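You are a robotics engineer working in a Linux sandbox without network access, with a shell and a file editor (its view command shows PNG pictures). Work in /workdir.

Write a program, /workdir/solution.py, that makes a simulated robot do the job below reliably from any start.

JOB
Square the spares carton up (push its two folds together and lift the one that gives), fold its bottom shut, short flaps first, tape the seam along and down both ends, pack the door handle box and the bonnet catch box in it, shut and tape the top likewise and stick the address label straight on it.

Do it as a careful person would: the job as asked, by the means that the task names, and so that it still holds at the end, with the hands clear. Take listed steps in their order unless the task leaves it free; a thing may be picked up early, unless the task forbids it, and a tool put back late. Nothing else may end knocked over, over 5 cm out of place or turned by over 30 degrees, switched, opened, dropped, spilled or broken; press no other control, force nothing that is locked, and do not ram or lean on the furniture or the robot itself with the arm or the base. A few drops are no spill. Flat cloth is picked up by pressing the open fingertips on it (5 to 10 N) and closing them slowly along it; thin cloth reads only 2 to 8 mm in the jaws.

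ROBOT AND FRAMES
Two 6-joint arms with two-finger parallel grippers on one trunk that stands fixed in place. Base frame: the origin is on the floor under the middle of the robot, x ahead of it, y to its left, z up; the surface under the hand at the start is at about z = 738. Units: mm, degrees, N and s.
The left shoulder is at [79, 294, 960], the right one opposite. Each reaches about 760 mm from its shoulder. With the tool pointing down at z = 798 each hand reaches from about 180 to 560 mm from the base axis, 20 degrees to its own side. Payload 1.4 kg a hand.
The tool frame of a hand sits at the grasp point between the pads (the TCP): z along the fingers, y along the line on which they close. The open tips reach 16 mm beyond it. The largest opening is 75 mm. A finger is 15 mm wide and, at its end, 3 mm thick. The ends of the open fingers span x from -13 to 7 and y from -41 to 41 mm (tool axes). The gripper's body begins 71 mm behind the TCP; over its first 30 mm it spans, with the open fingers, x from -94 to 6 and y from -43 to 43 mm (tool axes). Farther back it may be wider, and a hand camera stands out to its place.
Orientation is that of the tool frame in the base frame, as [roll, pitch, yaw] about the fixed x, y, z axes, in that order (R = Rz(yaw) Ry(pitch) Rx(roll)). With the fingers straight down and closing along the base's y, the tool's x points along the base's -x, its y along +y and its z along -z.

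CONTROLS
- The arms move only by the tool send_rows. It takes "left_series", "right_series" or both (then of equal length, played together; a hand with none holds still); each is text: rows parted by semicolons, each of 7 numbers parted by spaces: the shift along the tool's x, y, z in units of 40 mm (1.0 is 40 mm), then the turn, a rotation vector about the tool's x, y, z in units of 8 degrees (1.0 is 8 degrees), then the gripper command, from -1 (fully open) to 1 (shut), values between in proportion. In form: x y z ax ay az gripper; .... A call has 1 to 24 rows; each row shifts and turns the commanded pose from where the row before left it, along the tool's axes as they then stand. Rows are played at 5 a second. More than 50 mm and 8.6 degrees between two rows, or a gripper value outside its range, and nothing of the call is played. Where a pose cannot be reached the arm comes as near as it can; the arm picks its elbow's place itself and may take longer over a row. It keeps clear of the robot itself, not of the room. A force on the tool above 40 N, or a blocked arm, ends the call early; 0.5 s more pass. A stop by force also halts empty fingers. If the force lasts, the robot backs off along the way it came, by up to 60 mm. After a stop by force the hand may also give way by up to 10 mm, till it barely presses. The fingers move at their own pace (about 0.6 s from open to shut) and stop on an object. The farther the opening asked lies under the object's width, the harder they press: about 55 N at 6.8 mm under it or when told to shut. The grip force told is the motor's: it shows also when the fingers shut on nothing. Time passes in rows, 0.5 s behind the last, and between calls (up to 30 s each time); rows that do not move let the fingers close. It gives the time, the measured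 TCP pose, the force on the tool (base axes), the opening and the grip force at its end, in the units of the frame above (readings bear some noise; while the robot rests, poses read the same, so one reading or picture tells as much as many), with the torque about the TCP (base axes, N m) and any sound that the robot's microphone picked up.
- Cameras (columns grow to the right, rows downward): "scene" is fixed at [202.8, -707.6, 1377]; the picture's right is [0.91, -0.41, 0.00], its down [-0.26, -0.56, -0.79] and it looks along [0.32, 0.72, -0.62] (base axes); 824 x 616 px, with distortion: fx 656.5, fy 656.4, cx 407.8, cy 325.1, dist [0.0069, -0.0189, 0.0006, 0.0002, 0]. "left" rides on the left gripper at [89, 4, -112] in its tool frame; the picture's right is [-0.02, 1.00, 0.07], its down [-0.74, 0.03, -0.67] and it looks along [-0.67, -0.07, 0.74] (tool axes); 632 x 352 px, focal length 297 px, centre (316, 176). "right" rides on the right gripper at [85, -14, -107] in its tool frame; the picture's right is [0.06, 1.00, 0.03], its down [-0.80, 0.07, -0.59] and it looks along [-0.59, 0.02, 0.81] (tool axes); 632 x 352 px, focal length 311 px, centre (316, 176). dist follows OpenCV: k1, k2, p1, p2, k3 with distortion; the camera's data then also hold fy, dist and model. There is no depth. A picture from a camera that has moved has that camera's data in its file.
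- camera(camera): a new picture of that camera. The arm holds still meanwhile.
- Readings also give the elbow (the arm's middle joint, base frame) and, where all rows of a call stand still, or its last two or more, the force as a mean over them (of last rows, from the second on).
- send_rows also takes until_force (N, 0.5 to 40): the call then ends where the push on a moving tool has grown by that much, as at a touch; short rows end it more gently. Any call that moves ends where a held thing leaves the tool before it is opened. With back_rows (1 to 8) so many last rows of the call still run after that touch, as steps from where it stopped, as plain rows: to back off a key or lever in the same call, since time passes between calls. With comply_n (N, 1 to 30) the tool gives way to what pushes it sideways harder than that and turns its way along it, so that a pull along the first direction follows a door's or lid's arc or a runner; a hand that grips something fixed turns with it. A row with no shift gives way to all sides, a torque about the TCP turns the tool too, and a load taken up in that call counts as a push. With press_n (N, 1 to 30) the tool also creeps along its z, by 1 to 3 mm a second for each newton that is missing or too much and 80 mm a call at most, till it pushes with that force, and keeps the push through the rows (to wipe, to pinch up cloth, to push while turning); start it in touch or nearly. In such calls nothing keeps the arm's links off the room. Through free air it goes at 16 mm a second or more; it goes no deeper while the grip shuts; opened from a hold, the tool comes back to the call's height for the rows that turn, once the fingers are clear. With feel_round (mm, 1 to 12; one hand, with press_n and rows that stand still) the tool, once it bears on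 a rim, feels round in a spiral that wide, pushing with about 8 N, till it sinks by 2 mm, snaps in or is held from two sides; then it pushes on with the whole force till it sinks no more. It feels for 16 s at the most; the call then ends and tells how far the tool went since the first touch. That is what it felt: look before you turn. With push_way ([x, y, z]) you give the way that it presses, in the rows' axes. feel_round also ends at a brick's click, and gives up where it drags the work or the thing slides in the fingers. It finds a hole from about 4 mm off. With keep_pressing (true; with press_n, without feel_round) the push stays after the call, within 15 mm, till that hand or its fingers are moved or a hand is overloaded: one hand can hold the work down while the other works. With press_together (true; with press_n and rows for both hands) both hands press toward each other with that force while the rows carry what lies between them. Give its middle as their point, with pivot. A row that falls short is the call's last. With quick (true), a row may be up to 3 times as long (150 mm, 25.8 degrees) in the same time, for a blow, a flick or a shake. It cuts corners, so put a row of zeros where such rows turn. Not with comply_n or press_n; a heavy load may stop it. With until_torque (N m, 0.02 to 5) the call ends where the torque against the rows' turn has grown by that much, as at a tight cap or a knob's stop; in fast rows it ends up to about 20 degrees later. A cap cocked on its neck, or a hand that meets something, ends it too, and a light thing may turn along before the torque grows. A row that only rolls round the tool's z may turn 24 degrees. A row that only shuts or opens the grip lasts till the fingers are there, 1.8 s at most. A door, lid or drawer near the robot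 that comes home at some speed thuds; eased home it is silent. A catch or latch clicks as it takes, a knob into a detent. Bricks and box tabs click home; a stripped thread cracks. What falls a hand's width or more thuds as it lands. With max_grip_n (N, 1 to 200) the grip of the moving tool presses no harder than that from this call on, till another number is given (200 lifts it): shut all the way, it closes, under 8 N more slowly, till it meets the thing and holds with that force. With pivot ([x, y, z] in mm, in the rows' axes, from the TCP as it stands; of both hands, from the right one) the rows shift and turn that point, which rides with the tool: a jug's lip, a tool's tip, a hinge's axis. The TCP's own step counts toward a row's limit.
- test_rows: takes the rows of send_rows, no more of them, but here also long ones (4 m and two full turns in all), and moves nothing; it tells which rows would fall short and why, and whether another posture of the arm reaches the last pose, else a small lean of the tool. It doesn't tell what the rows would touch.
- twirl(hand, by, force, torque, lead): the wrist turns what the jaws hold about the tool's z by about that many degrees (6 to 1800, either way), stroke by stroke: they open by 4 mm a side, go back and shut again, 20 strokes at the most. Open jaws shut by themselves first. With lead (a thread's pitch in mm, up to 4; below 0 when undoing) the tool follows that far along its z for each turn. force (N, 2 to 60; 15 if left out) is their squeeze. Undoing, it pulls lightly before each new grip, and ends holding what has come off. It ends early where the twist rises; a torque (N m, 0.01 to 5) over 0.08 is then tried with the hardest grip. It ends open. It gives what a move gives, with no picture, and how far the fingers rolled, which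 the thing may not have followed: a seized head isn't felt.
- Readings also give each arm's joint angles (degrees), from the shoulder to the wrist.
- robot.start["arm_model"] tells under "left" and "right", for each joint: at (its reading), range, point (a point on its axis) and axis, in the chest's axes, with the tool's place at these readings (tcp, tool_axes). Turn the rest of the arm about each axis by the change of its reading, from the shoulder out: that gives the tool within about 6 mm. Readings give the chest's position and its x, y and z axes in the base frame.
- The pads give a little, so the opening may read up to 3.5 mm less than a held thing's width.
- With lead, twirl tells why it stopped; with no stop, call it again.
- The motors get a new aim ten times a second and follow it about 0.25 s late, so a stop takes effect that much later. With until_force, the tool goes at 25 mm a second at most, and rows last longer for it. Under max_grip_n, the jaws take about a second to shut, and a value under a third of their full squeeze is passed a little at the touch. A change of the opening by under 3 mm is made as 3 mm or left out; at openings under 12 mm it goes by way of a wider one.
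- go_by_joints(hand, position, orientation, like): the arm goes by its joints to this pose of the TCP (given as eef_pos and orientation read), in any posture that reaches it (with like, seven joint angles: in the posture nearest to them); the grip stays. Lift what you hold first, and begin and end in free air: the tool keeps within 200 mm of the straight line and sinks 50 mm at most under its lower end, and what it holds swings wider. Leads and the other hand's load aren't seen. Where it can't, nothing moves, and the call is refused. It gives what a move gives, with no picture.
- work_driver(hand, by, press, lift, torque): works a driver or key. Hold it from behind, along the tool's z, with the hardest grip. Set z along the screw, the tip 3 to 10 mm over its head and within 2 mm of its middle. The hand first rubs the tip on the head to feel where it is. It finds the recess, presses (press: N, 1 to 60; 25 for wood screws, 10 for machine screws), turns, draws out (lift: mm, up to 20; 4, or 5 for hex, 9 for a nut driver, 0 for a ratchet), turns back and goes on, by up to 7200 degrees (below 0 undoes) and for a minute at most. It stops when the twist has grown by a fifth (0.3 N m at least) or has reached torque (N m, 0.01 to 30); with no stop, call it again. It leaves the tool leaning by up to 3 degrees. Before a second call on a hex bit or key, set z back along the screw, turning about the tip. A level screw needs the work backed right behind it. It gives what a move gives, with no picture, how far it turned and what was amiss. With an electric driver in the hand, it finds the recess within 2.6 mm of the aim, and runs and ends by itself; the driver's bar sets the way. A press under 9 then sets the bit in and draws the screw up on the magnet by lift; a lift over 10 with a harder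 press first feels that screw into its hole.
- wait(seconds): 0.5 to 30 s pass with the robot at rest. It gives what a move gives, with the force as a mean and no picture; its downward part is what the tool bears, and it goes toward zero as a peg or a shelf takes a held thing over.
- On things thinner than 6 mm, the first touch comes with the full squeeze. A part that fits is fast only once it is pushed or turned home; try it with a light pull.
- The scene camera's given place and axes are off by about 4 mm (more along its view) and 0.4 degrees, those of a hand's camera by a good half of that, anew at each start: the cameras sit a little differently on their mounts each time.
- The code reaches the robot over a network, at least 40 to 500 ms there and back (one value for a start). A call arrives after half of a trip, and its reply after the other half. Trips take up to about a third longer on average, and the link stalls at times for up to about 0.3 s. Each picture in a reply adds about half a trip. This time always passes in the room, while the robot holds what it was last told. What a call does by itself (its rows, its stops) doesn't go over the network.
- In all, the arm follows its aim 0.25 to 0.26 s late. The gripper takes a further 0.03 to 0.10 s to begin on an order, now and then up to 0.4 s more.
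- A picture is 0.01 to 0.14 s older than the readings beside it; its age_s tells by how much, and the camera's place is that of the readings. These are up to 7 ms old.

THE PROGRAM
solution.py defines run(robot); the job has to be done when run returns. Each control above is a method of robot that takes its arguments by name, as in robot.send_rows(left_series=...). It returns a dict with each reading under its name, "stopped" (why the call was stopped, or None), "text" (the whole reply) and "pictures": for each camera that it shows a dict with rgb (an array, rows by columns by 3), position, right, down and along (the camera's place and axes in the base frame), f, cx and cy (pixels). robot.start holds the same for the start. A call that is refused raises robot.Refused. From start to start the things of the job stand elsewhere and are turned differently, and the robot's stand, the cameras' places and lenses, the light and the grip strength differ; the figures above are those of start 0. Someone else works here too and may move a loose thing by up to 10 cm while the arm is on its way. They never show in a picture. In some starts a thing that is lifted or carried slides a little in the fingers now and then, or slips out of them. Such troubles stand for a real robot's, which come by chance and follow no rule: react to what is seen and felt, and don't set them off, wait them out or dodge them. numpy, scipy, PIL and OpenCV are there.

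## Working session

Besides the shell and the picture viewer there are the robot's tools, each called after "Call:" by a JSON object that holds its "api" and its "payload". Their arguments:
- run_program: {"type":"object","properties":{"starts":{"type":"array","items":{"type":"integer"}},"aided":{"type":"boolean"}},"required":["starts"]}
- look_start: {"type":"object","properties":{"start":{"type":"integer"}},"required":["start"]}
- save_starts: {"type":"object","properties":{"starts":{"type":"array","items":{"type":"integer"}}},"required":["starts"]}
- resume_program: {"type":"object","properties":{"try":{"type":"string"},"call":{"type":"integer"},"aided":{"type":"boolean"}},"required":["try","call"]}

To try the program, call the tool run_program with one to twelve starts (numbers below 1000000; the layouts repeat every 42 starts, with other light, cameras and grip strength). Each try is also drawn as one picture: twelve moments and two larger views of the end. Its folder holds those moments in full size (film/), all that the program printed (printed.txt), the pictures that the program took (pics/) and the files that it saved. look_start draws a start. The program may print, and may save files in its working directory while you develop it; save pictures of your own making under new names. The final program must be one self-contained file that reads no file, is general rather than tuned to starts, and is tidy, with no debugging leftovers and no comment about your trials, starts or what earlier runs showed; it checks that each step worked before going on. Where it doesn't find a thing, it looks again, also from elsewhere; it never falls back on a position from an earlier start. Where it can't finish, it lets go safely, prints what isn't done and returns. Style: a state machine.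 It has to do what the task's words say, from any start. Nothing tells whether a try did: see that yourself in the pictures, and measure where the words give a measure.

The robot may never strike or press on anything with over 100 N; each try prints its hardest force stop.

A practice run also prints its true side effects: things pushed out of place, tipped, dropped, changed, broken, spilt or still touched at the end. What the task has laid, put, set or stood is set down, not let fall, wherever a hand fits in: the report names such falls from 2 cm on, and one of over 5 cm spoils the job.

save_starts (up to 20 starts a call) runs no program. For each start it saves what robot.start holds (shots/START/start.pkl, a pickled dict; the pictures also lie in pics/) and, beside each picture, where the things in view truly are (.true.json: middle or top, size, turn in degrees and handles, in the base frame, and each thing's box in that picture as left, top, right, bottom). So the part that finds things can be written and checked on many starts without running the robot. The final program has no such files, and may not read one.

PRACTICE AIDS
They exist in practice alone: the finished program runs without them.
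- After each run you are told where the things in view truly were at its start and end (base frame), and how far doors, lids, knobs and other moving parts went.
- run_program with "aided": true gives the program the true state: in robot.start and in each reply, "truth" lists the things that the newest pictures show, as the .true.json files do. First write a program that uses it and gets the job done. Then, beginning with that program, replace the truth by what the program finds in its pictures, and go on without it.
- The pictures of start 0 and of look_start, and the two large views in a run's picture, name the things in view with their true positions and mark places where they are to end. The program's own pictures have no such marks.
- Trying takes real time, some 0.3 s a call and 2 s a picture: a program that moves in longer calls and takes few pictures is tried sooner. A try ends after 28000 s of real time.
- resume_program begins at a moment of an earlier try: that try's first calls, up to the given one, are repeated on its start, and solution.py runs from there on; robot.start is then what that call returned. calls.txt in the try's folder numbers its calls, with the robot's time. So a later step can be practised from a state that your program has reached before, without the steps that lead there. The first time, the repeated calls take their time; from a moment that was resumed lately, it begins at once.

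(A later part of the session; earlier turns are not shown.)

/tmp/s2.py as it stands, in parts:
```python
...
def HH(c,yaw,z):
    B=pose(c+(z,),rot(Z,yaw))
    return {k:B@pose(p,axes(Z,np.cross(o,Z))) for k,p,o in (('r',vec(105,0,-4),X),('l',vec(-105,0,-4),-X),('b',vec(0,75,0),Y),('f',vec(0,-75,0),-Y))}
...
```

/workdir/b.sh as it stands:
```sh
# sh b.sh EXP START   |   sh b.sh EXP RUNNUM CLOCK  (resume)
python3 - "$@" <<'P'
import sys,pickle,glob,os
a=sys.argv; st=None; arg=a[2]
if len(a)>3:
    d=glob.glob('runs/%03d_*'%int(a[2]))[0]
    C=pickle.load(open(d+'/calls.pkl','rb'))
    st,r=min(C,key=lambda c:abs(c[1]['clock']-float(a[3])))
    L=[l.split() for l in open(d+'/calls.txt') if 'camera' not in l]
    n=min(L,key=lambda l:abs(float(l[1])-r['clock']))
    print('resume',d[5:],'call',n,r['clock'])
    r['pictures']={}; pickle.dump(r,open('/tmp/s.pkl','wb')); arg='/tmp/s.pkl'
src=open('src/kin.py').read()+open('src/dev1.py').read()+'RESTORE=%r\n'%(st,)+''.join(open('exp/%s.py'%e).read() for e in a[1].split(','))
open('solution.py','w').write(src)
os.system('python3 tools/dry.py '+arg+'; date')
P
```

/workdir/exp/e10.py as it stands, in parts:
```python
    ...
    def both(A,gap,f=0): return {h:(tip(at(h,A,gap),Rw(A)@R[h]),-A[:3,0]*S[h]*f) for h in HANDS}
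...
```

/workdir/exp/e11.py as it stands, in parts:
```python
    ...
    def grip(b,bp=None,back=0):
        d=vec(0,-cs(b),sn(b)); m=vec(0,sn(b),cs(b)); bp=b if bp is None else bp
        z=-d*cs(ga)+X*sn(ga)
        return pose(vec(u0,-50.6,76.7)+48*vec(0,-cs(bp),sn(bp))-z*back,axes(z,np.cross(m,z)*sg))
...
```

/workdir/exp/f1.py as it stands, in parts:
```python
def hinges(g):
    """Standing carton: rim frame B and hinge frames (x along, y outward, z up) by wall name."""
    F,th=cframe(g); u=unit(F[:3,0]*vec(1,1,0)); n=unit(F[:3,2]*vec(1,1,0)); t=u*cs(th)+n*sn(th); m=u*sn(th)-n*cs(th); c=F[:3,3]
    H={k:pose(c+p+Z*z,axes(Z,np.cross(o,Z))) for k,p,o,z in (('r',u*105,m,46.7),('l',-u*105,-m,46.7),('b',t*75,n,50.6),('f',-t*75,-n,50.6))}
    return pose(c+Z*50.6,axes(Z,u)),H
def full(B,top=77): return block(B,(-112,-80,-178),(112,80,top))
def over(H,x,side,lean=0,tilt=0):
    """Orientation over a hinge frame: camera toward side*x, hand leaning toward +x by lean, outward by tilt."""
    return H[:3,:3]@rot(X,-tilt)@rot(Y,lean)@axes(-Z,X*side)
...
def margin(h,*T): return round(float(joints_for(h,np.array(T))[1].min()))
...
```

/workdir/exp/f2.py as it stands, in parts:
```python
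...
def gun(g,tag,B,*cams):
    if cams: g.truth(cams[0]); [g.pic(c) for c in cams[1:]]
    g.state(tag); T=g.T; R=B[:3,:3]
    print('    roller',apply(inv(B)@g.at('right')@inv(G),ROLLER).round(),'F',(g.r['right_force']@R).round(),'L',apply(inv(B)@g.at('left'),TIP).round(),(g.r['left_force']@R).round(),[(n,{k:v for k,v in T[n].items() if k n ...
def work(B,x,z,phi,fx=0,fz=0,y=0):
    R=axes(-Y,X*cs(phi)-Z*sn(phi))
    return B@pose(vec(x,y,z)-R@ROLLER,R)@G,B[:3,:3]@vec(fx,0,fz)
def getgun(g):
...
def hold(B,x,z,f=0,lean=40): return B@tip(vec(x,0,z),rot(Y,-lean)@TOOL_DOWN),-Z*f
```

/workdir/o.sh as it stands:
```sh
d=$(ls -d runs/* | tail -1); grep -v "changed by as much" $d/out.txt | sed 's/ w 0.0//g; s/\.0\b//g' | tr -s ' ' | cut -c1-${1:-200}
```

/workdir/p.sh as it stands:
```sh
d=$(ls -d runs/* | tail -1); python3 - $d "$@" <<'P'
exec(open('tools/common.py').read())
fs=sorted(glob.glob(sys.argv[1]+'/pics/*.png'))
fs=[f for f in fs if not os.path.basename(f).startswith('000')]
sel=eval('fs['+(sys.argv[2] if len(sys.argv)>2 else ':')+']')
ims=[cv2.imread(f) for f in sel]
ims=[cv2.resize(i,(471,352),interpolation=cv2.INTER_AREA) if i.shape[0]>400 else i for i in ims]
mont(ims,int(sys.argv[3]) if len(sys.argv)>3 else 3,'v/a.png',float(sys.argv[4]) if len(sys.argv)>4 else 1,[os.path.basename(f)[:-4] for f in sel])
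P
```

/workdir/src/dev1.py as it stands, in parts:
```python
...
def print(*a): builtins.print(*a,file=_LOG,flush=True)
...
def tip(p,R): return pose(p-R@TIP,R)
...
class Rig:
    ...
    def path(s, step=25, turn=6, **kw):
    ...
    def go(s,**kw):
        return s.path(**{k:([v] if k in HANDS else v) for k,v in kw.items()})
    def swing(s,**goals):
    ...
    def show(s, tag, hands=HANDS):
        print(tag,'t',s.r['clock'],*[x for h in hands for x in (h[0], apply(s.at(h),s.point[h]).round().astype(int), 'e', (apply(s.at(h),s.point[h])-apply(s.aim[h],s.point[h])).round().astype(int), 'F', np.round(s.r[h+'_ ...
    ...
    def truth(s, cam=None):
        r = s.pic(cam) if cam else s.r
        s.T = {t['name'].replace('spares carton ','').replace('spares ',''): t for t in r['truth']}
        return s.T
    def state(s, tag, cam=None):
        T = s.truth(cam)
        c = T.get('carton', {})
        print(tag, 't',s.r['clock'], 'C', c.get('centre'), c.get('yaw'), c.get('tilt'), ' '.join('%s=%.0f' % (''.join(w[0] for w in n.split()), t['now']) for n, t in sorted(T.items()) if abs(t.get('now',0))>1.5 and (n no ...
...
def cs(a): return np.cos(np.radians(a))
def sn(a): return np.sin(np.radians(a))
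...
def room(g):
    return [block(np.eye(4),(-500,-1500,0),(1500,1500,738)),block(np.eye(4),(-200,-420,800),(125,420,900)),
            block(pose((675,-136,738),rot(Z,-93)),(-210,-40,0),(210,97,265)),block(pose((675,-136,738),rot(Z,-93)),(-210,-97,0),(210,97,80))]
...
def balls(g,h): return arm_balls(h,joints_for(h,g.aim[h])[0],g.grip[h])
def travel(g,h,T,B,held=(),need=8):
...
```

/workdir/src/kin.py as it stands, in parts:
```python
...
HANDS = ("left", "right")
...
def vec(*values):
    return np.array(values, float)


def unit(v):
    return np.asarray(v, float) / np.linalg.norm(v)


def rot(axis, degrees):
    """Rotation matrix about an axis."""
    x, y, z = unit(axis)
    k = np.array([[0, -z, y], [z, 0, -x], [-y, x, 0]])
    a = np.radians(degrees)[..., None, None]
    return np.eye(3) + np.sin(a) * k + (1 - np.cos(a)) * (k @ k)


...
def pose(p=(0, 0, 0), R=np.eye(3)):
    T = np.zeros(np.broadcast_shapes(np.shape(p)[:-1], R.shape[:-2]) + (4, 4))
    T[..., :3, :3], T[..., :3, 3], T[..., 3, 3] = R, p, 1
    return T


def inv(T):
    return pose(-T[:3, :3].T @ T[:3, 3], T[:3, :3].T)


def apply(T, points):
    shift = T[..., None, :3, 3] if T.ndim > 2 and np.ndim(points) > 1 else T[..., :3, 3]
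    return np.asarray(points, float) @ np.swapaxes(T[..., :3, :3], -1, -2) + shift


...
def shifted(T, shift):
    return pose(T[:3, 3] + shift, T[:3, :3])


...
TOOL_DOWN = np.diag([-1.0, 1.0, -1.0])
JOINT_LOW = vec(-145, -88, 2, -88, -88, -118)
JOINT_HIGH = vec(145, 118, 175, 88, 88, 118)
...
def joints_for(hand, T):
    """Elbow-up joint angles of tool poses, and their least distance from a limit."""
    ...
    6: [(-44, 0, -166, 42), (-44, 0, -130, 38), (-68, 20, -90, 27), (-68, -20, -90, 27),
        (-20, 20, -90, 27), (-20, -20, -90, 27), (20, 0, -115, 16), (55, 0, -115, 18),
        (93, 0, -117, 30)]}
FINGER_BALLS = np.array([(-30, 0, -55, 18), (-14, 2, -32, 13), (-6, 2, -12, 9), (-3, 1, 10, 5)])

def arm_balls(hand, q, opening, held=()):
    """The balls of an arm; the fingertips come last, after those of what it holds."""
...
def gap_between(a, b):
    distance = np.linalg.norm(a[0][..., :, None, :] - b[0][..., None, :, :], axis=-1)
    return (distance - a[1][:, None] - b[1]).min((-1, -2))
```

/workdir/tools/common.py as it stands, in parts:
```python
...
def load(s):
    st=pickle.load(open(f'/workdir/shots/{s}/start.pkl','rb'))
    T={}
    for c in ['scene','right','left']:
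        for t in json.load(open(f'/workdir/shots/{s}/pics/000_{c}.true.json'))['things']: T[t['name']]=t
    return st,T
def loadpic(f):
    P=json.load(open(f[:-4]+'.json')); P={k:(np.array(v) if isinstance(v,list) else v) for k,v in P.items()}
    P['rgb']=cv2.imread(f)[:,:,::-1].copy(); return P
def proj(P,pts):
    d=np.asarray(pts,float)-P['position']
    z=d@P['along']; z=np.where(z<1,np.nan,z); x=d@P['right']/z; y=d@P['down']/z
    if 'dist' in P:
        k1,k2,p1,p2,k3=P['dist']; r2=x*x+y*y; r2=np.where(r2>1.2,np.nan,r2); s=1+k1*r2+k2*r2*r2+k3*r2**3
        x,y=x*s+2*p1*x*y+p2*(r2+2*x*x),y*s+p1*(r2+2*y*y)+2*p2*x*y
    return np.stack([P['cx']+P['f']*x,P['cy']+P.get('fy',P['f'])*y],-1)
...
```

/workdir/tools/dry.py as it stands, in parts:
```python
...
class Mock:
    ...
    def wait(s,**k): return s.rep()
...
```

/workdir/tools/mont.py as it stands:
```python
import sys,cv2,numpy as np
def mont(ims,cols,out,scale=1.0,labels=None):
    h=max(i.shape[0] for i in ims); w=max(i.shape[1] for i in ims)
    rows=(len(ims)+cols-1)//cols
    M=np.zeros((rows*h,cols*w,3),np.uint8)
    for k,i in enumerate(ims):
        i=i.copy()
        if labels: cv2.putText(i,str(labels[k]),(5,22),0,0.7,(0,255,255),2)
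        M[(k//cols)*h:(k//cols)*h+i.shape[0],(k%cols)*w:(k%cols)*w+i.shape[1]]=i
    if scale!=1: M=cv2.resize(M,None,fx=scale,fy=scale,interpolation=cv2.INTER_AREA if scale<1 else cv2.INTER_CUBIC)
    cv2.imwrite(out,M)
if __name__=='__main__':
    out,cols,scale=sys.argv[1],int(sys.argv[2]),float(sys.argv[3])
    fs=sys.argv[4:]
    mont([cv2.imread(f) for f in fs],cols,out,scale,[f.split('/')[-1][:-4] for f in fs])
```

View /workdir/v/a.png

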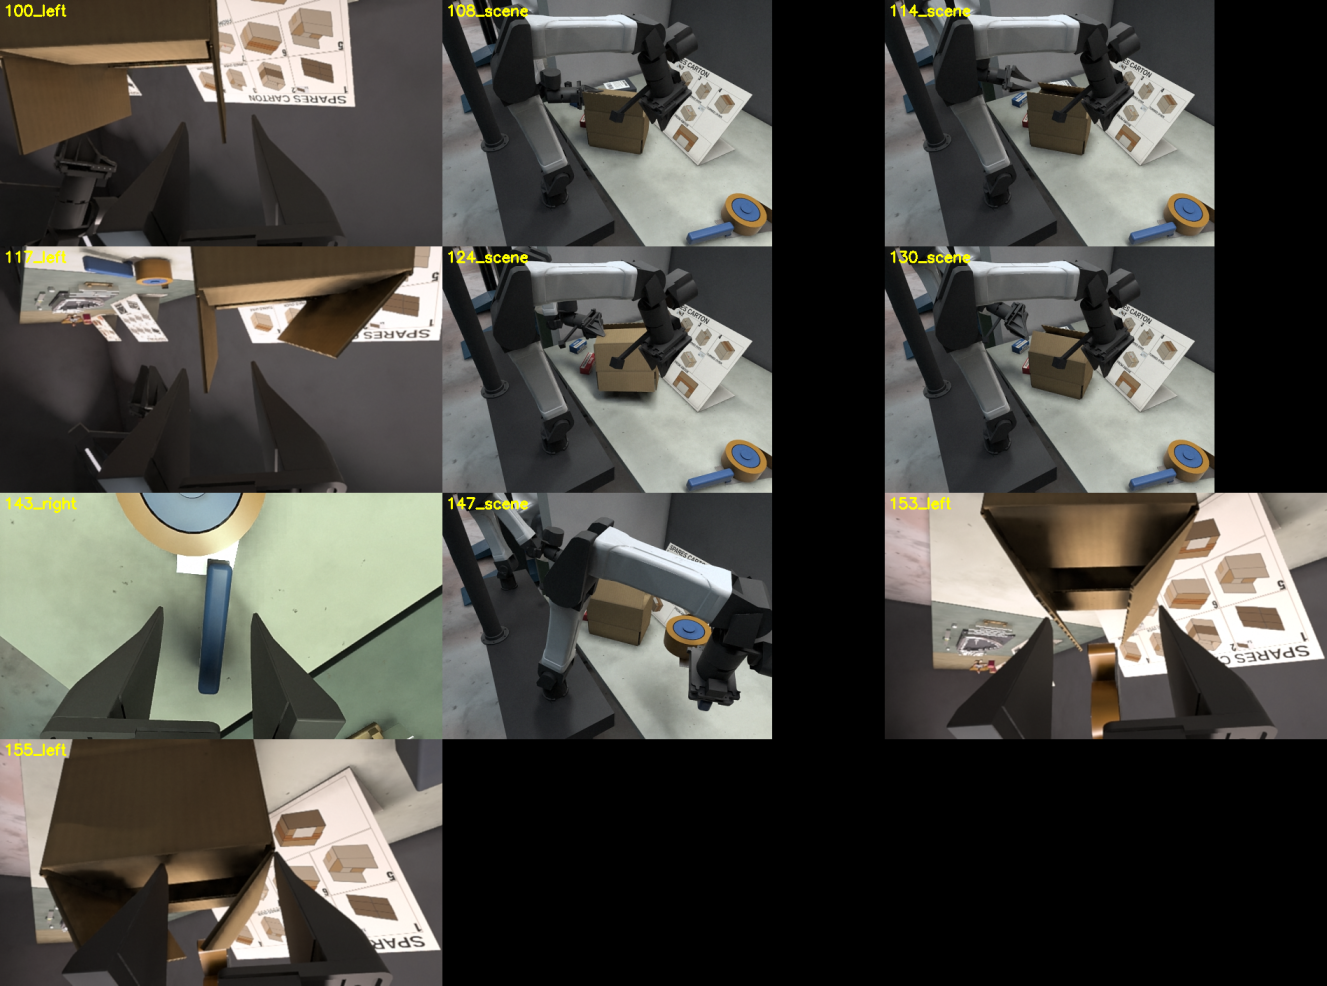

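```bash
cd /workdir && cat > /tmp/z.py <<'P'
exec(open('tools/common.py').read())
# find scene pictures in which a hand is seen along its y axis, rectify the tool x-z plane
res=[]
for s in range(44):
    st,T=load(s); P=st['pictures']['scene']; P={k:(np.array(v) if isinstance(v,list) else v) for k,v in P.items()}
    for h in HANDS:
        A=pose(st[h+'_eef_pos'],Rotation.from_euler('xyz',st[h+'_orientation'],degrees=True).as_matrix())
        d=A[:3,3]-P['position']; uv=proj(P,apply(A,[(0,0,16),(0,0,-150)]))
        if np.all((uv>20)&(uv<np.array(P['rgb'].shape[1::-1])-20)): res.append((abs(unit(d)@A[:3,1]),s,h,P,A))
res.sort(key=lambda r:-r[0]); ims=[]
for c,s,h,P,A in res[:8]:
    y=-38*np.sign((A[:3,3]-P['position'])@A[:3,1])
    xs=np.arange(-130,130,.8); zs=np.arange(-200,40,.8)
    G=np.stack([*np.meshgrid(xs,zs)],-1); G=np.stack([G[...,0],0*G[...,0]+y,G[...,1]],-1)
    uv=proj(P,apply(A,G)).astype(np.float32); im=cv2.remap(P['rgb'][:,:,::-1].copy(),uv[...,0],uv[...,1],cv2.INTER_CUBIC)
    im=(255*(im/255)**.55).astype(np.uint8)
    for x in range(-100,101,50): cv2.line(im,(int((x+130)/.8),0),(int((x+130)/.8),8),(0,0,255))
    for x in range(-100,101,25):
        for z in range(-150,26,25): cv2.circle(im,(int((x+130)/.8),int((z+200)/.8)),2 if x==z==0 else 1,(0,0,255),-1)
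    ims.append(im)
mont(ims,4,'v/a.png',1,['%d %s %.2f'%(s,h,c) for c,s,h,P,A in res[:8]])
P
python3 /tmp/z.py
```

```text
(no output)
```

View /workdir/v/a.png

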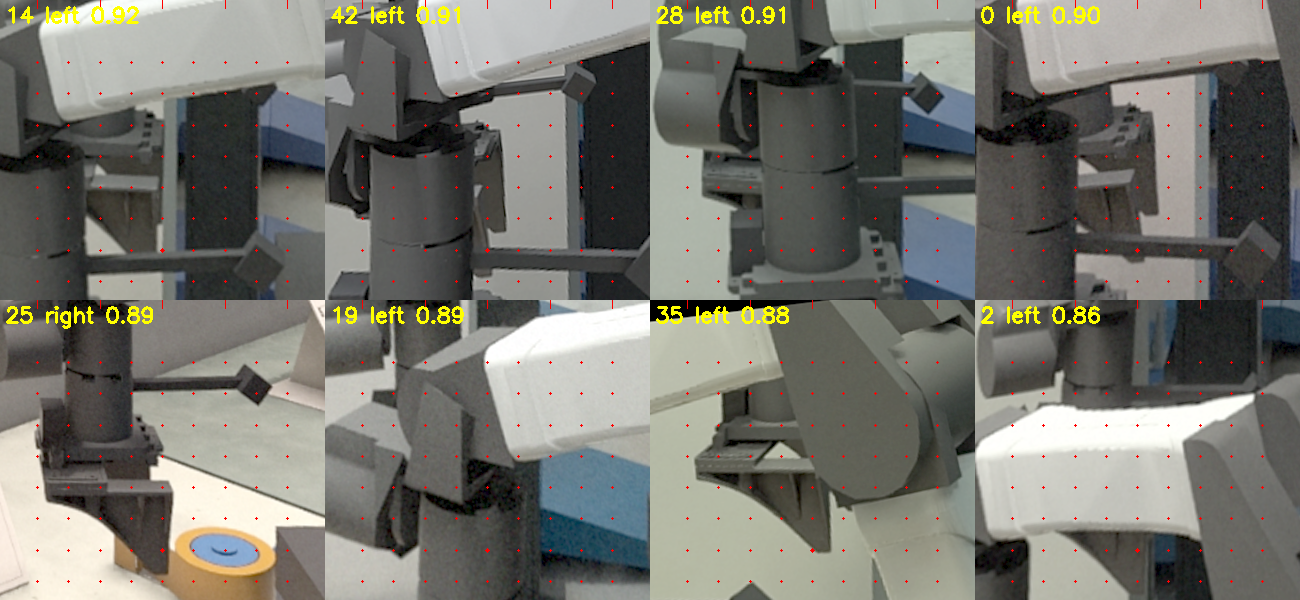

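```bash
cd /workdir
python3 - <<'P'
s=open('src/kin.py').read()
s=s.replace("""(-20, 20, -90, 27), (-20, -20, -90, 27), (20, 0, -115, 16), (55, 0, -115, 18),
        (93, 0, -117, 30)]}
FINGER_BALLS = np.array([(-30, 0, -55, 18), (-14, 2, -32, 13), (-6, 2, -12, 9), (-3, 1, 10, 5)])""","""(-20, 20, -90, 27), (-20, -20, -90, 27), (20, 0, -115, 14), (55, 0, -115, 14),
        (92, 0, -118, 24)]}
FINGER_BALLS = np.array([(-82, 2, -54, 13), (-52, 2, -48, 14), (-8, 2, -48, 15), (-28, 2, -30, 13),
                         (-6, 2, -12, 11), (-3, 1, 10, 5)])""")
open('src/kin.py','w').write(s)
P
cat > /tmp/s3.py <<'P'
exec(open('/tmp/s2.py').read().split('yaws=')[0])
for z in (915,842):
  for L in (80,):
    for c in ((350,-60),(390,-70),(430,-60),(400,-110),(380,-130),(420,-130)):
        out=[]
        for yaw in (-60,-52,-44,-36,-28):
            r=[]
            for k,sg in (('b',1),('f',-1)):
                H=HH(c,yaw,z)[k]; A=pose(apply(H,vec(-sg*95,1.7,58)),over(H,0,-sg,-sg*L))
                q,m=joints_for('left',np.array([H@pose(R=rot(X,a))@inv(H)@A@pose(-Z*b) for a,b in ((0,45),(0,0),(40,0),(75,0),(50,45))]))
                i=m.argmin(); r.append('%3d(%d,%d)'%(max(m[i],-99),i,np.minimum(q[i]-JOINT_LOW,JOINT_HIGH-q[i]).argmin()))
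            out.append('/'.join(r))
        print(z,L,c,' '.join(out))
P
python3 /tmp/s3.py
```

```text
915 80 (350, -60)  -9(3,3)/ -2(3,3)  -7(3,3)/ -6(3,3)  -3(3,3)/ -9(3,3)   1(3,3)/ -9(3,3)   8(3,3)/ -6(3,3)
915 80 (390, -70)  -3(3,3)/  3(3,3)  -2(3,3)/  0(3,3)   0(3,3)/ -2(3,3)   4(3,3)/ -3(3,3)   9(3,3)/ -2(3,3)
915 80 (430, -60)   0(3,3)/  8(3,3)   0(3,3)/  4(3,3)   1(3,3)/  1(3,3)   4(3,3)/  0(3,3)   9(3,3)/  0(3,3)
915 80 (400, -110)   2(3,3)/  7(3,3)   3(3,3)/  4(3,3)   5(3,3)/  2(3,3)  10(3,3)/  2(3,3)  15(3,3)/  3(3,3)
915 80 (380, -130)   2(3,3)/  6(3,3)   4(3,3)/  3(3,3)   7(3,3)/  2(3,3)  12(3,3)/  3(3,3)  18(3,3)/  5(3,3)
915 80 (420, -130)   6(3,3)/ 11(3,3)   7(3,3)/  8(3,3)   9(3,3)/  6(3,3)  13(3,3)/  6(3,3)  18(3,3)/  7(3,3)
842 80 (350, -60) -37(3,3)/-26(3,3) -34(3,3)/-33(3,3) -27(3,3)/-37(3,3) -19(3,3)/-37(3,3) -10(3,3)/-33(3,3)
842 80 (390, -70) -26(3,3)/-15(3,3) -25(3,3)/-21(3,3) -21(3,3)/-25(3,3) -14(3,3)/-26(3,3)  -7(3,3)/-24(3,3)
842 80 (430, -60) -20(3,3)/ -7(3,3) -20(3,3)/-14(3,3) -18(3,3)/-18(3,3) -13(3,3)/-21(3,3)  -7(3,3)/-20(3,3)
842 80 (400, -110) -17(3,3)/ -9(3,3) -15(3,3)/-13(3,3) -11(3,3)/-16(3,3)  -5(3,3)/-16(3,3)   1(3,3)/-14(3,3)
842 80 (380, -130) -15(3,3)/-10(3,3) -13(3,3)/-14(3,3)  -8(3,3)/-16(3,3)  -2(3,3)/-15(3,3)   4(3,3)/-12(3,3)
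842 80 (420, -130) -10(3,3)/ -3(3,3)  -9(3,3)/ -7(3,3)  -5(3,3)/-10(3,3)   0(3,3)/-10(3,3)   5(3,3)/ -8(3,3)
```

```bash
cd /workdir && cat > exp/f3.py <<'E'

def stance(H,h):
    """Orientation of a shut hand at a flap, tilted outward."""
    best=max((joints_for(h,np.array([tip(apply(H,vec(0,-d,z)),over(H,0,s,l,35)) for d,z in ((-25,60),(-25,-15),(55,0))]))[1].min()-abs(l)*.6,s,l) for s in (1,-1) for l in range(-30,31,5))
    print('# stance',h,best); return over(H,0,best[1],best[2],35)
def crease(g,K,f,last=90,rest=0):
    B,H=hinges(g); R={h:stance(H[k],h) for h,k in K.items()}; g.grip={'left':0,'right':0}
    def P(h,d,z,fh=0,fv=0): return tip(apply(H[K[h]],vec(0,-d,z)),R[h]),H[K[h]][:3,:3]@vec(0,-fh,-fv)
    for h in HANDS: travel(g,h,P(h,-35,30)[0],room(g)+[full(B)])
    for h in HANDS:
        o=HANDS[h=='left']
        g.go(**{h:P(h,-25,52),o:P(o,-25,-15)})
        for d,z,fh,fv in [(-7,52,0,0),(9,52,.8*f,.15*f),(22,50,.8*f,.4*f)]+[(57*sn(a)-7*cs(a),57*cs(a)+7*sn(a),max(0,f*cs(a)),f*sn(a)*(1.3 if a==90 else 1)) for a in (45,60,75,last)]:
            g.go(**{h:P(h,d,z,fh,fv),o:P(o,-7,-15,fh)},step=6); g.state(round(d)); g.show('  ')
        if rest: g.r=g.robot.wait(seconds=rest)
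        g.path(**{h:[P(h,50,30),P(h,30,55),P(h,-30,55)],o:[P(o,-30,-15)]},step=12); g.state('rel','scene'); B,H=hinges(g)
E
cat > exp/e22.py <<'E'

def main(g):
    g.truth('scene'); h='left'
    crease(g,{'left':'b','right':'f'},7.5,90,10)
    g.go(right=shifted(g.aim['right'],vec(0,-60,30)))
    getgun(g); g.truth('scene')
    B,H=hinges(g); B=shifted(B,Z*3.4)
    g.grip['left']=70; travel(g,h,hold(B,-65,80)[0],room(g)+[full(B)])
    g.swing(right=work(B,170,50,90)[0]); gun(g,'over',B,'left')
    g.path(left=[hold(B,-65,38),hold(B,-65,22,8),hold(B,-65,7,16)],step=6); gun(g,'hold',B,'left')
E
sh b.sh f1,f2,f3,e22 25 114.3
```

```text
dry ok 50 calls
# stance left (np.float64(8.668276017231477), -1, -30)
# stance right (np.float64(33.68732347893729), 1, 0)

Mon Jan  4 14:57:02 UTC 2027
resume 025_start13 call ['71', '114.3', 's', 'send_rows'] 114.3
```

Call:
{"api": "resume_program", "payload": {"try": "025_start13", "call": 71, "aided": true}}

```text
start 13: the program ran to its end; ended at 213 s after 50 calls; force stops 0; side effects: parcel back bottom is still touched; parcel front bottom is still touched; parcel gun is still touched; picture: runs/028_start13/film.png
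truly, at the start (base frame, mm): spares carton middle [394.0, -155.0, 740.0], turned -100.0 degrees; door handle box middle [347.0, 103.0, 755.0], turned -130.0 degrees; spares carton inside top [350.0, -148.0, 817.0], turned -100.0 degrees; bonnet catch box middle [358.0, 258.0, 756.0], turned 29.0 degrees; address label middle [545.0, 205.0, 814.0], turned -101.0 degrees; spares carton left bottom flap middle [316.0, -111.0, 747.0], turned to 0.0 degrees (shut 90.0, open 0.0); spares carton front bottom flap middle [307.0, -140.0, 740.0], turned to 0.0 degrees (shut 90.0, open 0.0); label feeder middle [571.0, 199.0, 776.0], turned -101.0 degrees; spares carton left wall middle [399.0, -126.0, 747.0], turned to 2.0 degrees (shut 90.0, open 0.0); spares carton back bottom flap middle [281.0, -288.0, 749.0], turned to 0.0 degrees (shut 90.0, open 0.0); spares carton right bottom flap middle [280.0, -318.0, 743.0], turned to -0.0 degrees (shut 90.0, open 0.0); spares carton back wall middle [368.0, -303.0, 749.0], turned to 178.0 degrees (shut 90.0, open 0.0); spares carton left top flap middle [483.0, -140.0, 747.0], turned to 0.0 degrees (shut 90.0, open 0.0); spares carton front top flap middle [482.0, -171.0, 740.0], turned to 0.0 degrees (shut 90.0, open 0.0); spares carton right wall middle [363.0, -333.0, 743.0], turned to 2.0 degrees (shut 90.0, open 0.0); spares carton back top flap middle [456.0, -318.0, 749.0], turned to 0.0 degrees (shut 90.0, open 0.0)
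truly, at the end (base frame, mm): spares carton middle [334.0, -116.0, 865.0], turned -43.0 degrees; door handle box middle [344.0, 106.0, 755.0], turned -134.0 degrees; spares carton inside top [386.0, -60.0, 910.0], turned -43.0 degrees; bonnet catch box middle [358.0, 258.0, 756.0], turned 29.0 degrees; address label middle [545.0, 205.0, 814.0], turned -101.0 degrees; spares carton left bottom flap middle [337.0, -17.0, 912.0], turned to 90.0 degrees (shut 90.0, open 0.0); spares carton left wall middle [310.0, 10.0, 865.0], turned to 87.4 degrees (shut 90.0, open 0.0); blue tape gun middle [551.0, -218.0, 1106.0], turned -74.0 degrees; spares carton back bottom flap middle [417.0, -36.0, 915.0], turned to 90.3 degrees (shut 90.0, open 0.0); spares carton front bottom flap middle [360.0, -88.0, 915.0], turned to 90.3 degrees (shut 90.0, open 0.0); spares carton back wall middle [443.0, -8.0, 865.0], turned to 92.6 degrees (shut 90.0, open 0.0); spares carton right bottom flap middle [440.0, -108.0, 912.0], turned to 90.0 degrees (shut 90.0, open 0.0); spares carton left top flap middle [310.0, 10.0, 780.0], turned to 0.7 degrees (shut 90.0, open 0.0); spares carton front top flap middle [334.0, -116.0, 776.0], turned to 0.8 degrees (shut 90.0, open 0.0); spares carton right wall middle [467.0, -135.0, 865.0], turned to 87.4 degrees (shut 90.0, open 0.0); spares carton right top flap middle [467.0, -135.0, 780.0], turned to 0.0 degrees (shut 90.0, open 0.0)
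truly, parts that move: spares carton left bottom flap turns from 90 (shut) to 0 (open) degrees: 0 at the start, 0 to 90 on the way, 90 at the end; spares carton front bottom flap turns from 90 (shut) to 0 (open) degrees: 0 at the start, -1.4 to 90.3 on the way, 90.3 at the end; spares carton left wall turns from 90 (shut) to 0 (open) degrees: 2 at the start, 2 to 88.1 on the way, 87.4 at the end; spares carton back bottom flap turns from 90 (shut) to 0 (open) degrees: 0 at the start, -4.2 to 90.3 on the way, 90.3 at the end; spares carton right bottom flap turns from 90 (shut) to 0 (open) degrees: -0 at the start, -0 to 90.1 on the way, 90 at the end; spares carton back wall turns from 90 (shut) to 0 (open) degrees: 178 at the start, 91.9 to 178 on the way, 92.6 at the end; spares carton left top flap turns from 90 (shut) to 0 (open) degrees: 0 at the start, 0 to 0.7 on the way, 0.7 at the end; spares carton front top flap turns from 90 (shut) to 0 (open) degrees: 0 at the start, -1.1 to 3.8 on the way, 0.8 at the end
```

```bash
cd /workdir && sh o.sh 400 && sh p.sh 1: 3 0.7
```

```text
# stance left (np.float64(8.668276017231477), -1, -30)
# stance right (np.float64(33.68732347893729), 1, 0)
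-7 t 121.9 C [337, -112, 865] -44 90 bbf=-4 lbf=87 lw=87 rbf=87
 t 121.9 l [451 -2 964] e [ 0 0 -4] F [0 1 0] r [ 332 -116 900] e [-1 0 -1] F [-2 1 0]
9 t 123.3 C [336, -114, 865] -43 89 bbf=12 lbf=87 lw=88 rbf=87
 t 123.3 l [437 -14 968] e [-3 0 0] F [3 4 2] r [ 335 -114 903] e [2 2 2] F [-5 -4 2]
22 t 124.5 C [336, -114, 865] -43 90 bbf=15 ftf=2 lbf=87 lw=88 rbf=87
 t 124.5 l [435 -16 964] e [ 4 7 -2] F [5 6 5] r [ 335 -114 903] e [2 2 2] F [-4 -7 1]
35 t 125.7 C [335, -115, 865] -43 90 bbf=30 ftf=2 lbf=87 lw=88 rbf=88
 t 125.7 l [429 -23 958] e [ 7 10 -3] F [4 7 7] r [ 334 -115 903] e [1 1 2] F [-4 -5 3]
46 t 126.9 C [335, -115, 865] -43 90 bbf=56 ftf=2 lbf=87 lw=88 rbf=89
 t 126.9 l [420 -32 946] e [ 5 8 -4] F [2 5 6] r [ 334 -115 903] e [1 1 2] F [-3 -4 1]
53 t 128.1 C [335, -115, 865] -43 90 bbf=81 ftf=2 lbf=89 lw=88 rbf=89
 t 128.1 l [415 -37 931] e [ 6 9 -6] F [2 2 7] r [ 334 -116 902] e [1 0 1] F [-2 -2 2]
57 t 129.5 C [334, -116, 865] -43 90 bbf=90 ftf=4 lbf=90 lw=88 rbf=90
 t 129.5 l [414 -37 924] e [ 7 11 1] F [ 2 2 12] r [ 332 -117 899] e [-1 -1 -1] F [-1 -1 0]
rel t 143.4 C [329, -123, 865] -43 90 bbf=53 ftf=2 lbf=88 lw=87 rbf=89
-7 t 145.9 C [329, -123, 865] -43 90 bbf=53 ftf=2 lbf=88 lw=87 rbf=89
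 t 145.9 l [442 -9 899] e [ 0 2 -2] F [ 1 -1 1] r [ 323 -127 965] e [-2 -1 -2] F [-1 -1 0]
9 t 147.3 C [330, -123, 867] -42 91 bbf=53 fbf=13 lbf=88 lw=87 rbf=89
 t 147.3 l [437 -14 899] e [-5 -3 -2] F [4 5 0] r [ 337 -114 969] e [1 1 2] F [-4 -6 2]
22 t 148.5 C [331, -122, 866] -42 90 bbf=53 fbf=22 lbf=88 lw=88 rbf=89
 t 148.5 l [438 -14 899] e [-4 -3 -2] F [ 4 4 -1] r [ 343 -108 965] e [-2 -3 0] F [-5 -5 4]
35 t 149.7 C [331, -122, 865] -42 90 bbf=53 btf=2 fbf=38 lbf=88 lw=88 rbf=89
 t 149.7 l [438 -13 899] e [-4 -2 -2] F [ 3 2 -2] r [ 351 -100 957] e [-3 -5 -4] F [-3 -4 6]
46 t 150.9 C [331, -122, 865] -42 90 bbf=53 btf=2 fbf=58 lbf=89 lw=88 rbf=89
 t 150.9 l [439 -12 898] e [-3 -1 -2] F [0 3 0] r [358 -92 945] e [-3 -4 -5] F [-2 -2 4]
53 t 152.1 C [331, -122, 865] -42 90 bbf=53 btf=2 fbf=77 lbf=89 lw=88 rbf=89
 t 152.1 l [439 -11 899] e [-3 0 -2] F [1 0 1] r [362 -88 930] e [-4 -5 -7] F [-1 -1 6]
57 t 153.3 C [332, -120, 865] -42 90 bbf=53 btf=3 fbf=90 lbf=90 lw=88 rbf=90
 t 153.3 l [442 -9 899] e [ 0 2 -2] F [1 1 1] r [364 -86 919] e [-5 -7 -4] F [-1 -3 10]
rel t 167.1 C [334, -116, 865] -43 90 bbf=53 btf=2 fbf=53 lbf=90 lw=87 rbf=90
21.8
over t 208.1 C [334, -116, 865] -43 90 bbf=53 btf=2 bw=93 fbf=53 lbf=90 rbf=90 rw=87
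 roller [170. 0. 49.] F [ 1. 1. -6.] L [-66. 0. 78.] [-1. -0. 0.] []
hold t 211.8 C [334, -117, 865] -43 90 bbf=90 fbf=90 lbf=90 lw=87 rbf=90
 roller [170. -0. 48.] F [ 0. 0. -5.] L [-71. 0. 7.] [-1. -0. 19.] []
```

View /workdir/v/a.png

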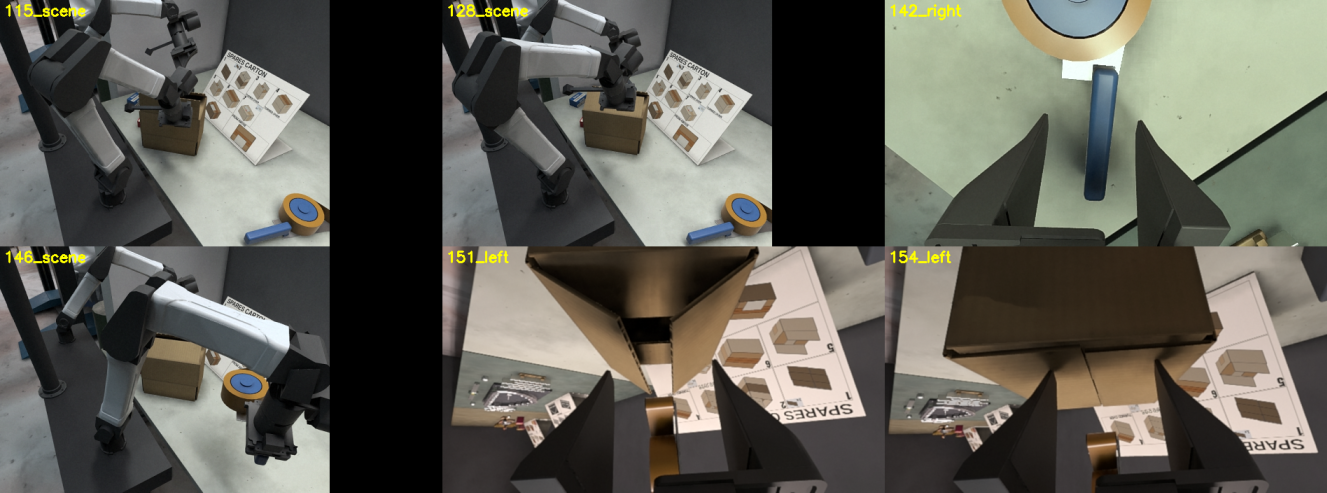

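```bash
cd /workdir
cat > exp/e23.py <<'E'

def main(g):
    g.truth('scene'); B,H=hinges(g); B=shifted(B,Z*3.4)
    W=[(160,20,92),(150,-50,92),(128,-50,92),(121,-50,92,-1.5),(121,-50,92,-3),(121,-30,92,-3),(121,-10,90,-3),(121,5,88,-1.5),(113,14,85,-1,0),(100,12.5,80,-1,-4),(80,12.5,75,-1,-6),(50,12.5,75,-1,-6),(20,12.5,75,-1,-6)]
    print('#',[margin('right',work(B,*w)[0]) for w in W],[round(gap_between(arm_balls('right',joints_for('right',work(B,*w)[0])[0],22),balls(g,'left'))) for w in W])
    for i,w in enumerate(W):
        g.go(right=work(B,*w),step=5 if i>1 else 15); gun(g,w,B,*{4:('scene',),8:('scene','left'),10:('left',),12:('scene','left')}.get(i,()))
E
sh b.sh f1,f2,f3,e23 28 213
```

```text
dry ok 21 calls
# [41, 42, 44, 45, 45, 45, 46, 48, 52, 58, 60, 59, 57] [224, 199, 179, 173, 173, 181, 175, 169, 151, 119, 83, 56, 27]

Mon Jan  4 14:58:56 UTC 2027
resume 028_start13 call ['121', '213.2', 's', 'wait'] 213.2
```

Call:
{"api": "resume_program", "payload": {"try": "028_start13", "call": 121, "aided": true}}

```text
start 13: the program ran to its end; ended at 236 s after 21 calls; force stops 0; side effects: parcel back bottom is still touched; parcel front bottom is still touched; parcel gun is still touched; picture: runs/029_start13/film.png
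truly, at the start (base frame, mm): spares carton middle [394.0, -155.0, 740.0], turned -100.0 degrees; door handle box middle [347.0, 103.0, 755.0], turned -130.0 degrees; spares carton inside top [350.0, -148.0, 817.0], turned -100.0 degrees; bonnet catch box middle [358.0, 258.0, 756.0], turned 29.0 degrees; address label middle [545.0, 205.0, 814.0], turned -101.0 degrees; spares carton left bottom flap middle [316.0, -111.0, 747.0], turned to 0.0 degrees (shut 90.0, open 0.0); spares carton front bottom flap middle [307.0, -140.0, 740.0], turned to 0.0 degrees (shut 90.0, open 0.0); label feeder middle [571.0, 199.0, 776.0], turned -101.0 degrees; spares carton left wall middle [399.0, -126.0, 747.0], turned to 2.0 degrees (shut 90.0, open 0.0); spares carton back bottom flap middle [281.0, -288.0, 749.0], turned to 0.0 degrees (shut 90.0, open 0.0); spares carton right bottom flap middle [280.0, -318.0, 743.0], turned to -0.0 degrees (shut 90.0, open 0.0); spares carton back wall middle [368.0, -303.0, 749.0], turned to 178.0 degrees (shut 90.0, open 0.0); spares carton left top flap middle [483.0, -140.0, 747.0], turned to 0.0 degrees (shut 90.0, open 0.0); spares carton front top flap middle [482.0, -171.0, 740.0], turned to 0.0 degrees (shut 90.0, open 0.0); spares carton right wall middle [363.0, -333.0, 743.0], turned to 2.0 degrees (shut 90.0, open 0.0); spares carton back top flap middle [456.0, -318.0, 749.0], turned to 0.0 degrees (shut 90.0, open 0.0)
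truly, at the end (base frame, mm): spares carton middle [334.0, -116.0, 865.0], turned -43.0 degrees; door handle box middle [344.0, 106.0, 755.0], turned -134.0 degrees; spares carton inside top [386.0, -60.0, 910.0], turned -43.0 degrees; bonnet catch box middle [358.0, 258.0, 756.0], turned 29.0 degrees; address label middle [545.0, 205.0, 814.0], turned -101.0 degrees; spares carton left bottom flap middle [337.0, -16.0, 912.0], turned to 90.0 degrees (shut 90.0, open 0.0); spares carton left wall middle [310.0, 11.0, 865.0], turned to 87.4 degrees (shut 90.0, open 0.0); spares carton back bottom flap middle [417.0, -36.0, 915.0], turned to 90.3 degrees (shut 90.0, open 0.0); spares carton front bottom flap middle [360.0, -88.0, 915.0], turned to 90.3 degrees (shut 90.0, open 0.0); blue tape gun middle [437.0, -57.0, 1076.0], turned 9.0 degrees; spares carton back wall middle [443.0, -8.0, 865.0], turned to 92.6 degrees (shut 90.0, open 0.0); spares carton right bottom flap middle [440.0, -107.0, 912.0], turned to 90.0 degrees (shut 90.0, open 0.0); spares carton left top flap middle [311.0, 10.0, 780.0], turned to 0.7 degrees (shut 90.0, open 0.0); spares carton front top flap middle [334.0, -116.0, 776.0], turned to 0.5 degrees (shut 90.0, open 0.0); spares carton right wall middle [467.0, -134.0, 865.0], turned to 87.4 degrees (shut 90.0, open 0.0); spares carton right top flap middle [467.0, -134.0, 780.0], turned to 0.0 degrees (shut 90.0, open 0.0)
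truly, parts that move: spares carton left bottom flap turns from 90 (shut) to 0 (open) degrees: 0 at the start, 0 to 90 on the way, 90 at the end; spares carton front bottom flap turns from 90 (shut) to 0 (open) degrees: 0 at the start, -1.4 to 90.3 on the way, 90.3 at the end; spares carton left wall turns from 90 (shut) to 0 (open) degrees: 2 at the start, 2 to 88.1 on the way, 87.4 at the end; spares carton back bottom flap turns from 90 (shut) to 0 (open) degrees: 0 at the start, -4.2 to 90.3 on the way, 90.3 at the end; spares carton right bottom flap turns from 90 (shut) to 0 (open) degrees: -0 at the start, -0 to 90.1 on the way, 90 at the end; spares carton back wall turns from 90 (shut) to 0 (open) degrees: 178 at the start, 91.9 to 178 on the way, 92.6 at the end; spares carton left top flap turns from 90 (shut) to 0 (open) degrees: 0 at the start, 0 to 0.7 on the way, 0.7 at the end; spares carton front top flap turns from 90 (shut) to 0 (open) degrees: 0 at the start, -1.1 to 3.8 on the way, 0.5 at the end
```

```bash
cd /workdir && sh o.sh 400 && sh p.sh 1: 3
```

```text
# [41, 42, 44, 45, 45, 45, 47, 48, 52, 59, 60, 59, 57] [223, 199, 179, 172, 172, 181, 175, 168, 150, 119, 83, 55, 27]
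(160, 20, 92) t 214.5 C [334, -116, 865] -43 90 bbf=90 btf=2 fbf=90 lbf=90 lw=87 rbf=90
 roller [158. -5. 15.] F [ 1. 0. -4.] L [-71. -1. 7.] [-2. -1. 19.] []
(150, -50, 92) t 216.2 C [334, -116, 865] -43 90 bbf=90 btf=2 fbf=90 lbf=90 lw=87 rbf=90
 roller [148. -3. -53.] F [-0. -0. -4.] L [-71. -1. 7.] [-1. -0. 20.] []
(128, -50, 92) t 217.8 C [334, -116, 865] -43 90 bbf=90 btf=2 fbf=90 lbf=90 lw=87 rbf=90
 roller [127. -4. -54.] F [ 1. 1. -4.] L [-71. -1. 7.] [-1. -1. 19.] []
(121, -50, 92, -1.5) t 218.9 C [334, -116, 865] -43 90 bbf=90 btf=2 fbf=90 lbf=90 lw=87 rbf=90
 roller [110. -7. -55.] F [ 2. -0. -4.] L [-71. -1. 7.] [-0. -1. 19.] []
(121, -50, 92, -3) t 219.7 C [334, -116, 865] -43 90 bbf=90 btf=2 fbf=90 lbf=90 lw=87 rbf=90
 roller [108. -7. -54.] F [ 4. 1. -3.] L [-71. -1. 7.] [-2. -1. 19.] []
(121, -30, 92, -3) t 221.2 C [334, -116, 865] -43 90 bbf=90 btf=2 fbf=90 lbf=90 lw=87 rbf=90
 roller [109. -8. -39.] F [ 1. 0. -4.] L [-71. -1. 7.] [-2. -1. 18.] []
(121, -10, 90, -3) t 222.8 C [334, -116, 865] -43 90 bbf=90 btf=2 fbf=90 lbf=90 lw=87 rbf=90
 roller [107. -8. -20.] F [ 2. 0. -6.] L [-71. -1. 7.] [-2. -1. 19.] []
(121, 5, 88, -1.5) t 224.2 C [334, -116, 865] -43 90 bbf=90 btf=2 fbf=90 lbf=90 lw=87 rbf=90
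 roller [109. -5. -2.] F [ 1. 0. -6.] L [-71. -1. 7.] [-2. -1. 18.] []
(113, 14, 85, -1, 0) t 225.8 C [334, -116, 865] -43 90 bbf=90 btf=2 fbf=90 lbf=90 lw=87 rbf=90
 roller [98. -3. 10.] F [ 1. 0. -2.] L [-71. -1. 7.] [-1. -0. 18.] []
(100, 12.5, 80, -1, -4) t 228.2 C [334, -116, 865] -43 90 bbf=90 fbf=90 lbf=90 lw=87 rbf=90
 roller [95. -5. 7.] F [ 1. 0. -0.] L [-71. -1. 7.] [ 0. 0. 18.] []
(80, 12.5, 75, -1, -6) t 230.4 C [334, -116, 865] -43 90 bbf=90 fbf=90 lbf=90 lw=87 rbf=90
 roller [72. -4. 6.] F [0. 1. 2.] L [-71. -1. 7.] [-1. 0. 19.] []
(50, 12.5, 75, -1, -6) t 232.6 C [334, -116, 865] -43 90 bbf=90 fbf=90 lbf=90 lw=87 rbf=90
 roller [43. -4. 6.] F [ 1. -1. 1.] L [-71. -1. 7.] [ 0. 0. 19.] []
(20, 12.5, 75, -1, -6) t 234.6 C [334, -116, 865] -43 90 bbf=90 fbf=90 lbf=90 lw=87 rbf=90
 roller [14. -4. 6.] F [2. 1. 1.] L [-71. -1. 7.] [-1. -0. 17.] []
```

View /workdir/v/a.png

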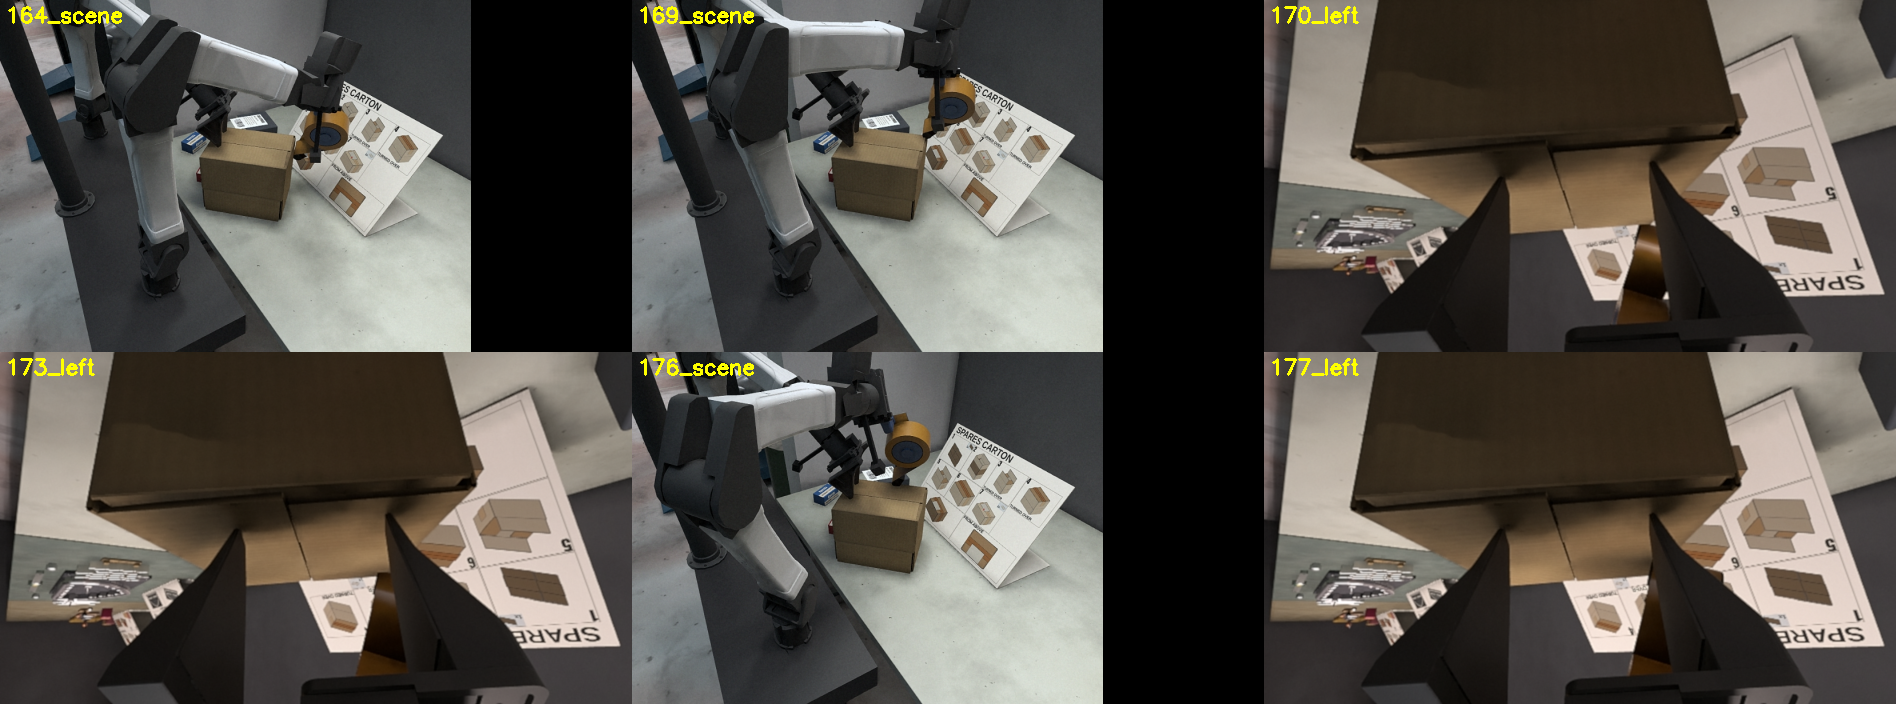

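```bash
cd /workdir && cat > tools/ovgun.py <<'P'
exec(open('/workdir/tools/common.py').read())
G=pose([-58,-17,2],rot(Y,-15)@TOOL_DOWN)@pose(R=rot(Z,180))
def reading(d,f):
    n=int(os.path.basename(f)[:3]); P=loadpic(f); C=pickle.load(open(d+'/calls.pkl','rb'))
    return P,C
ims=[];names=[]
for a in sys.argv[1:]:
    r,n,t=a.split(':'); d=glob.glob('runs/%03d_*'%int(r))[0]; f=glob.glob(d+'/pics/%03d_*.png'%int(n))[0]
    P,C=reading(d,f); st,rd=min(C,key=lambda c:abs(c[1]['clock']-float(t)))
    A=pose(rd['right_eef_pos'],Rotation.from_euler('xyz',rd['right_orientation'],degrees=True).as_matrix())@inv(G)
    k=4 if 'scene' in f else 2
    im=cv2.resize(P['rgb'][:,:,::-1],None,fx=k,fy=k,interpolation=cv2.INTER_CUBIC); im=(255*(im/255)**.6).astype(np.uint8)
    t=np.linspace(0,6.3,40)
    for c,r in (((26,7),55),((141,-50),12.5)):
        for z in (-22,28):
            uv=proj(P,apply(A,np.c_[c[0]+r*np.cos(t),c[1]+r*np.sin(t),0*t+z]))*k
            cv2.polylines(im,[uv.astype(np.int32)],False,(0,255,0) if z>0 else (255,0,255),1)
    c=(proj(P,apply(A,vec(50,-20,0)))*k).astype(int); x0=np.clip(c[0]-250,0,im.shape[1]-500); y0=np.clip(c[1]-300,0,im.shape[0]-600)
    ims.append(im[y0:y0+600,x0:x0+500]); names.append(a)
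mont(ims,3,'v/a.png',.85,names)
P
python3 tools/ovgun.py 29:164:219.7 29:169:225.8 29:176:234.6 28:154:211.8 29:170:225.8 29:177:234.6
```

```text
(no output)
```

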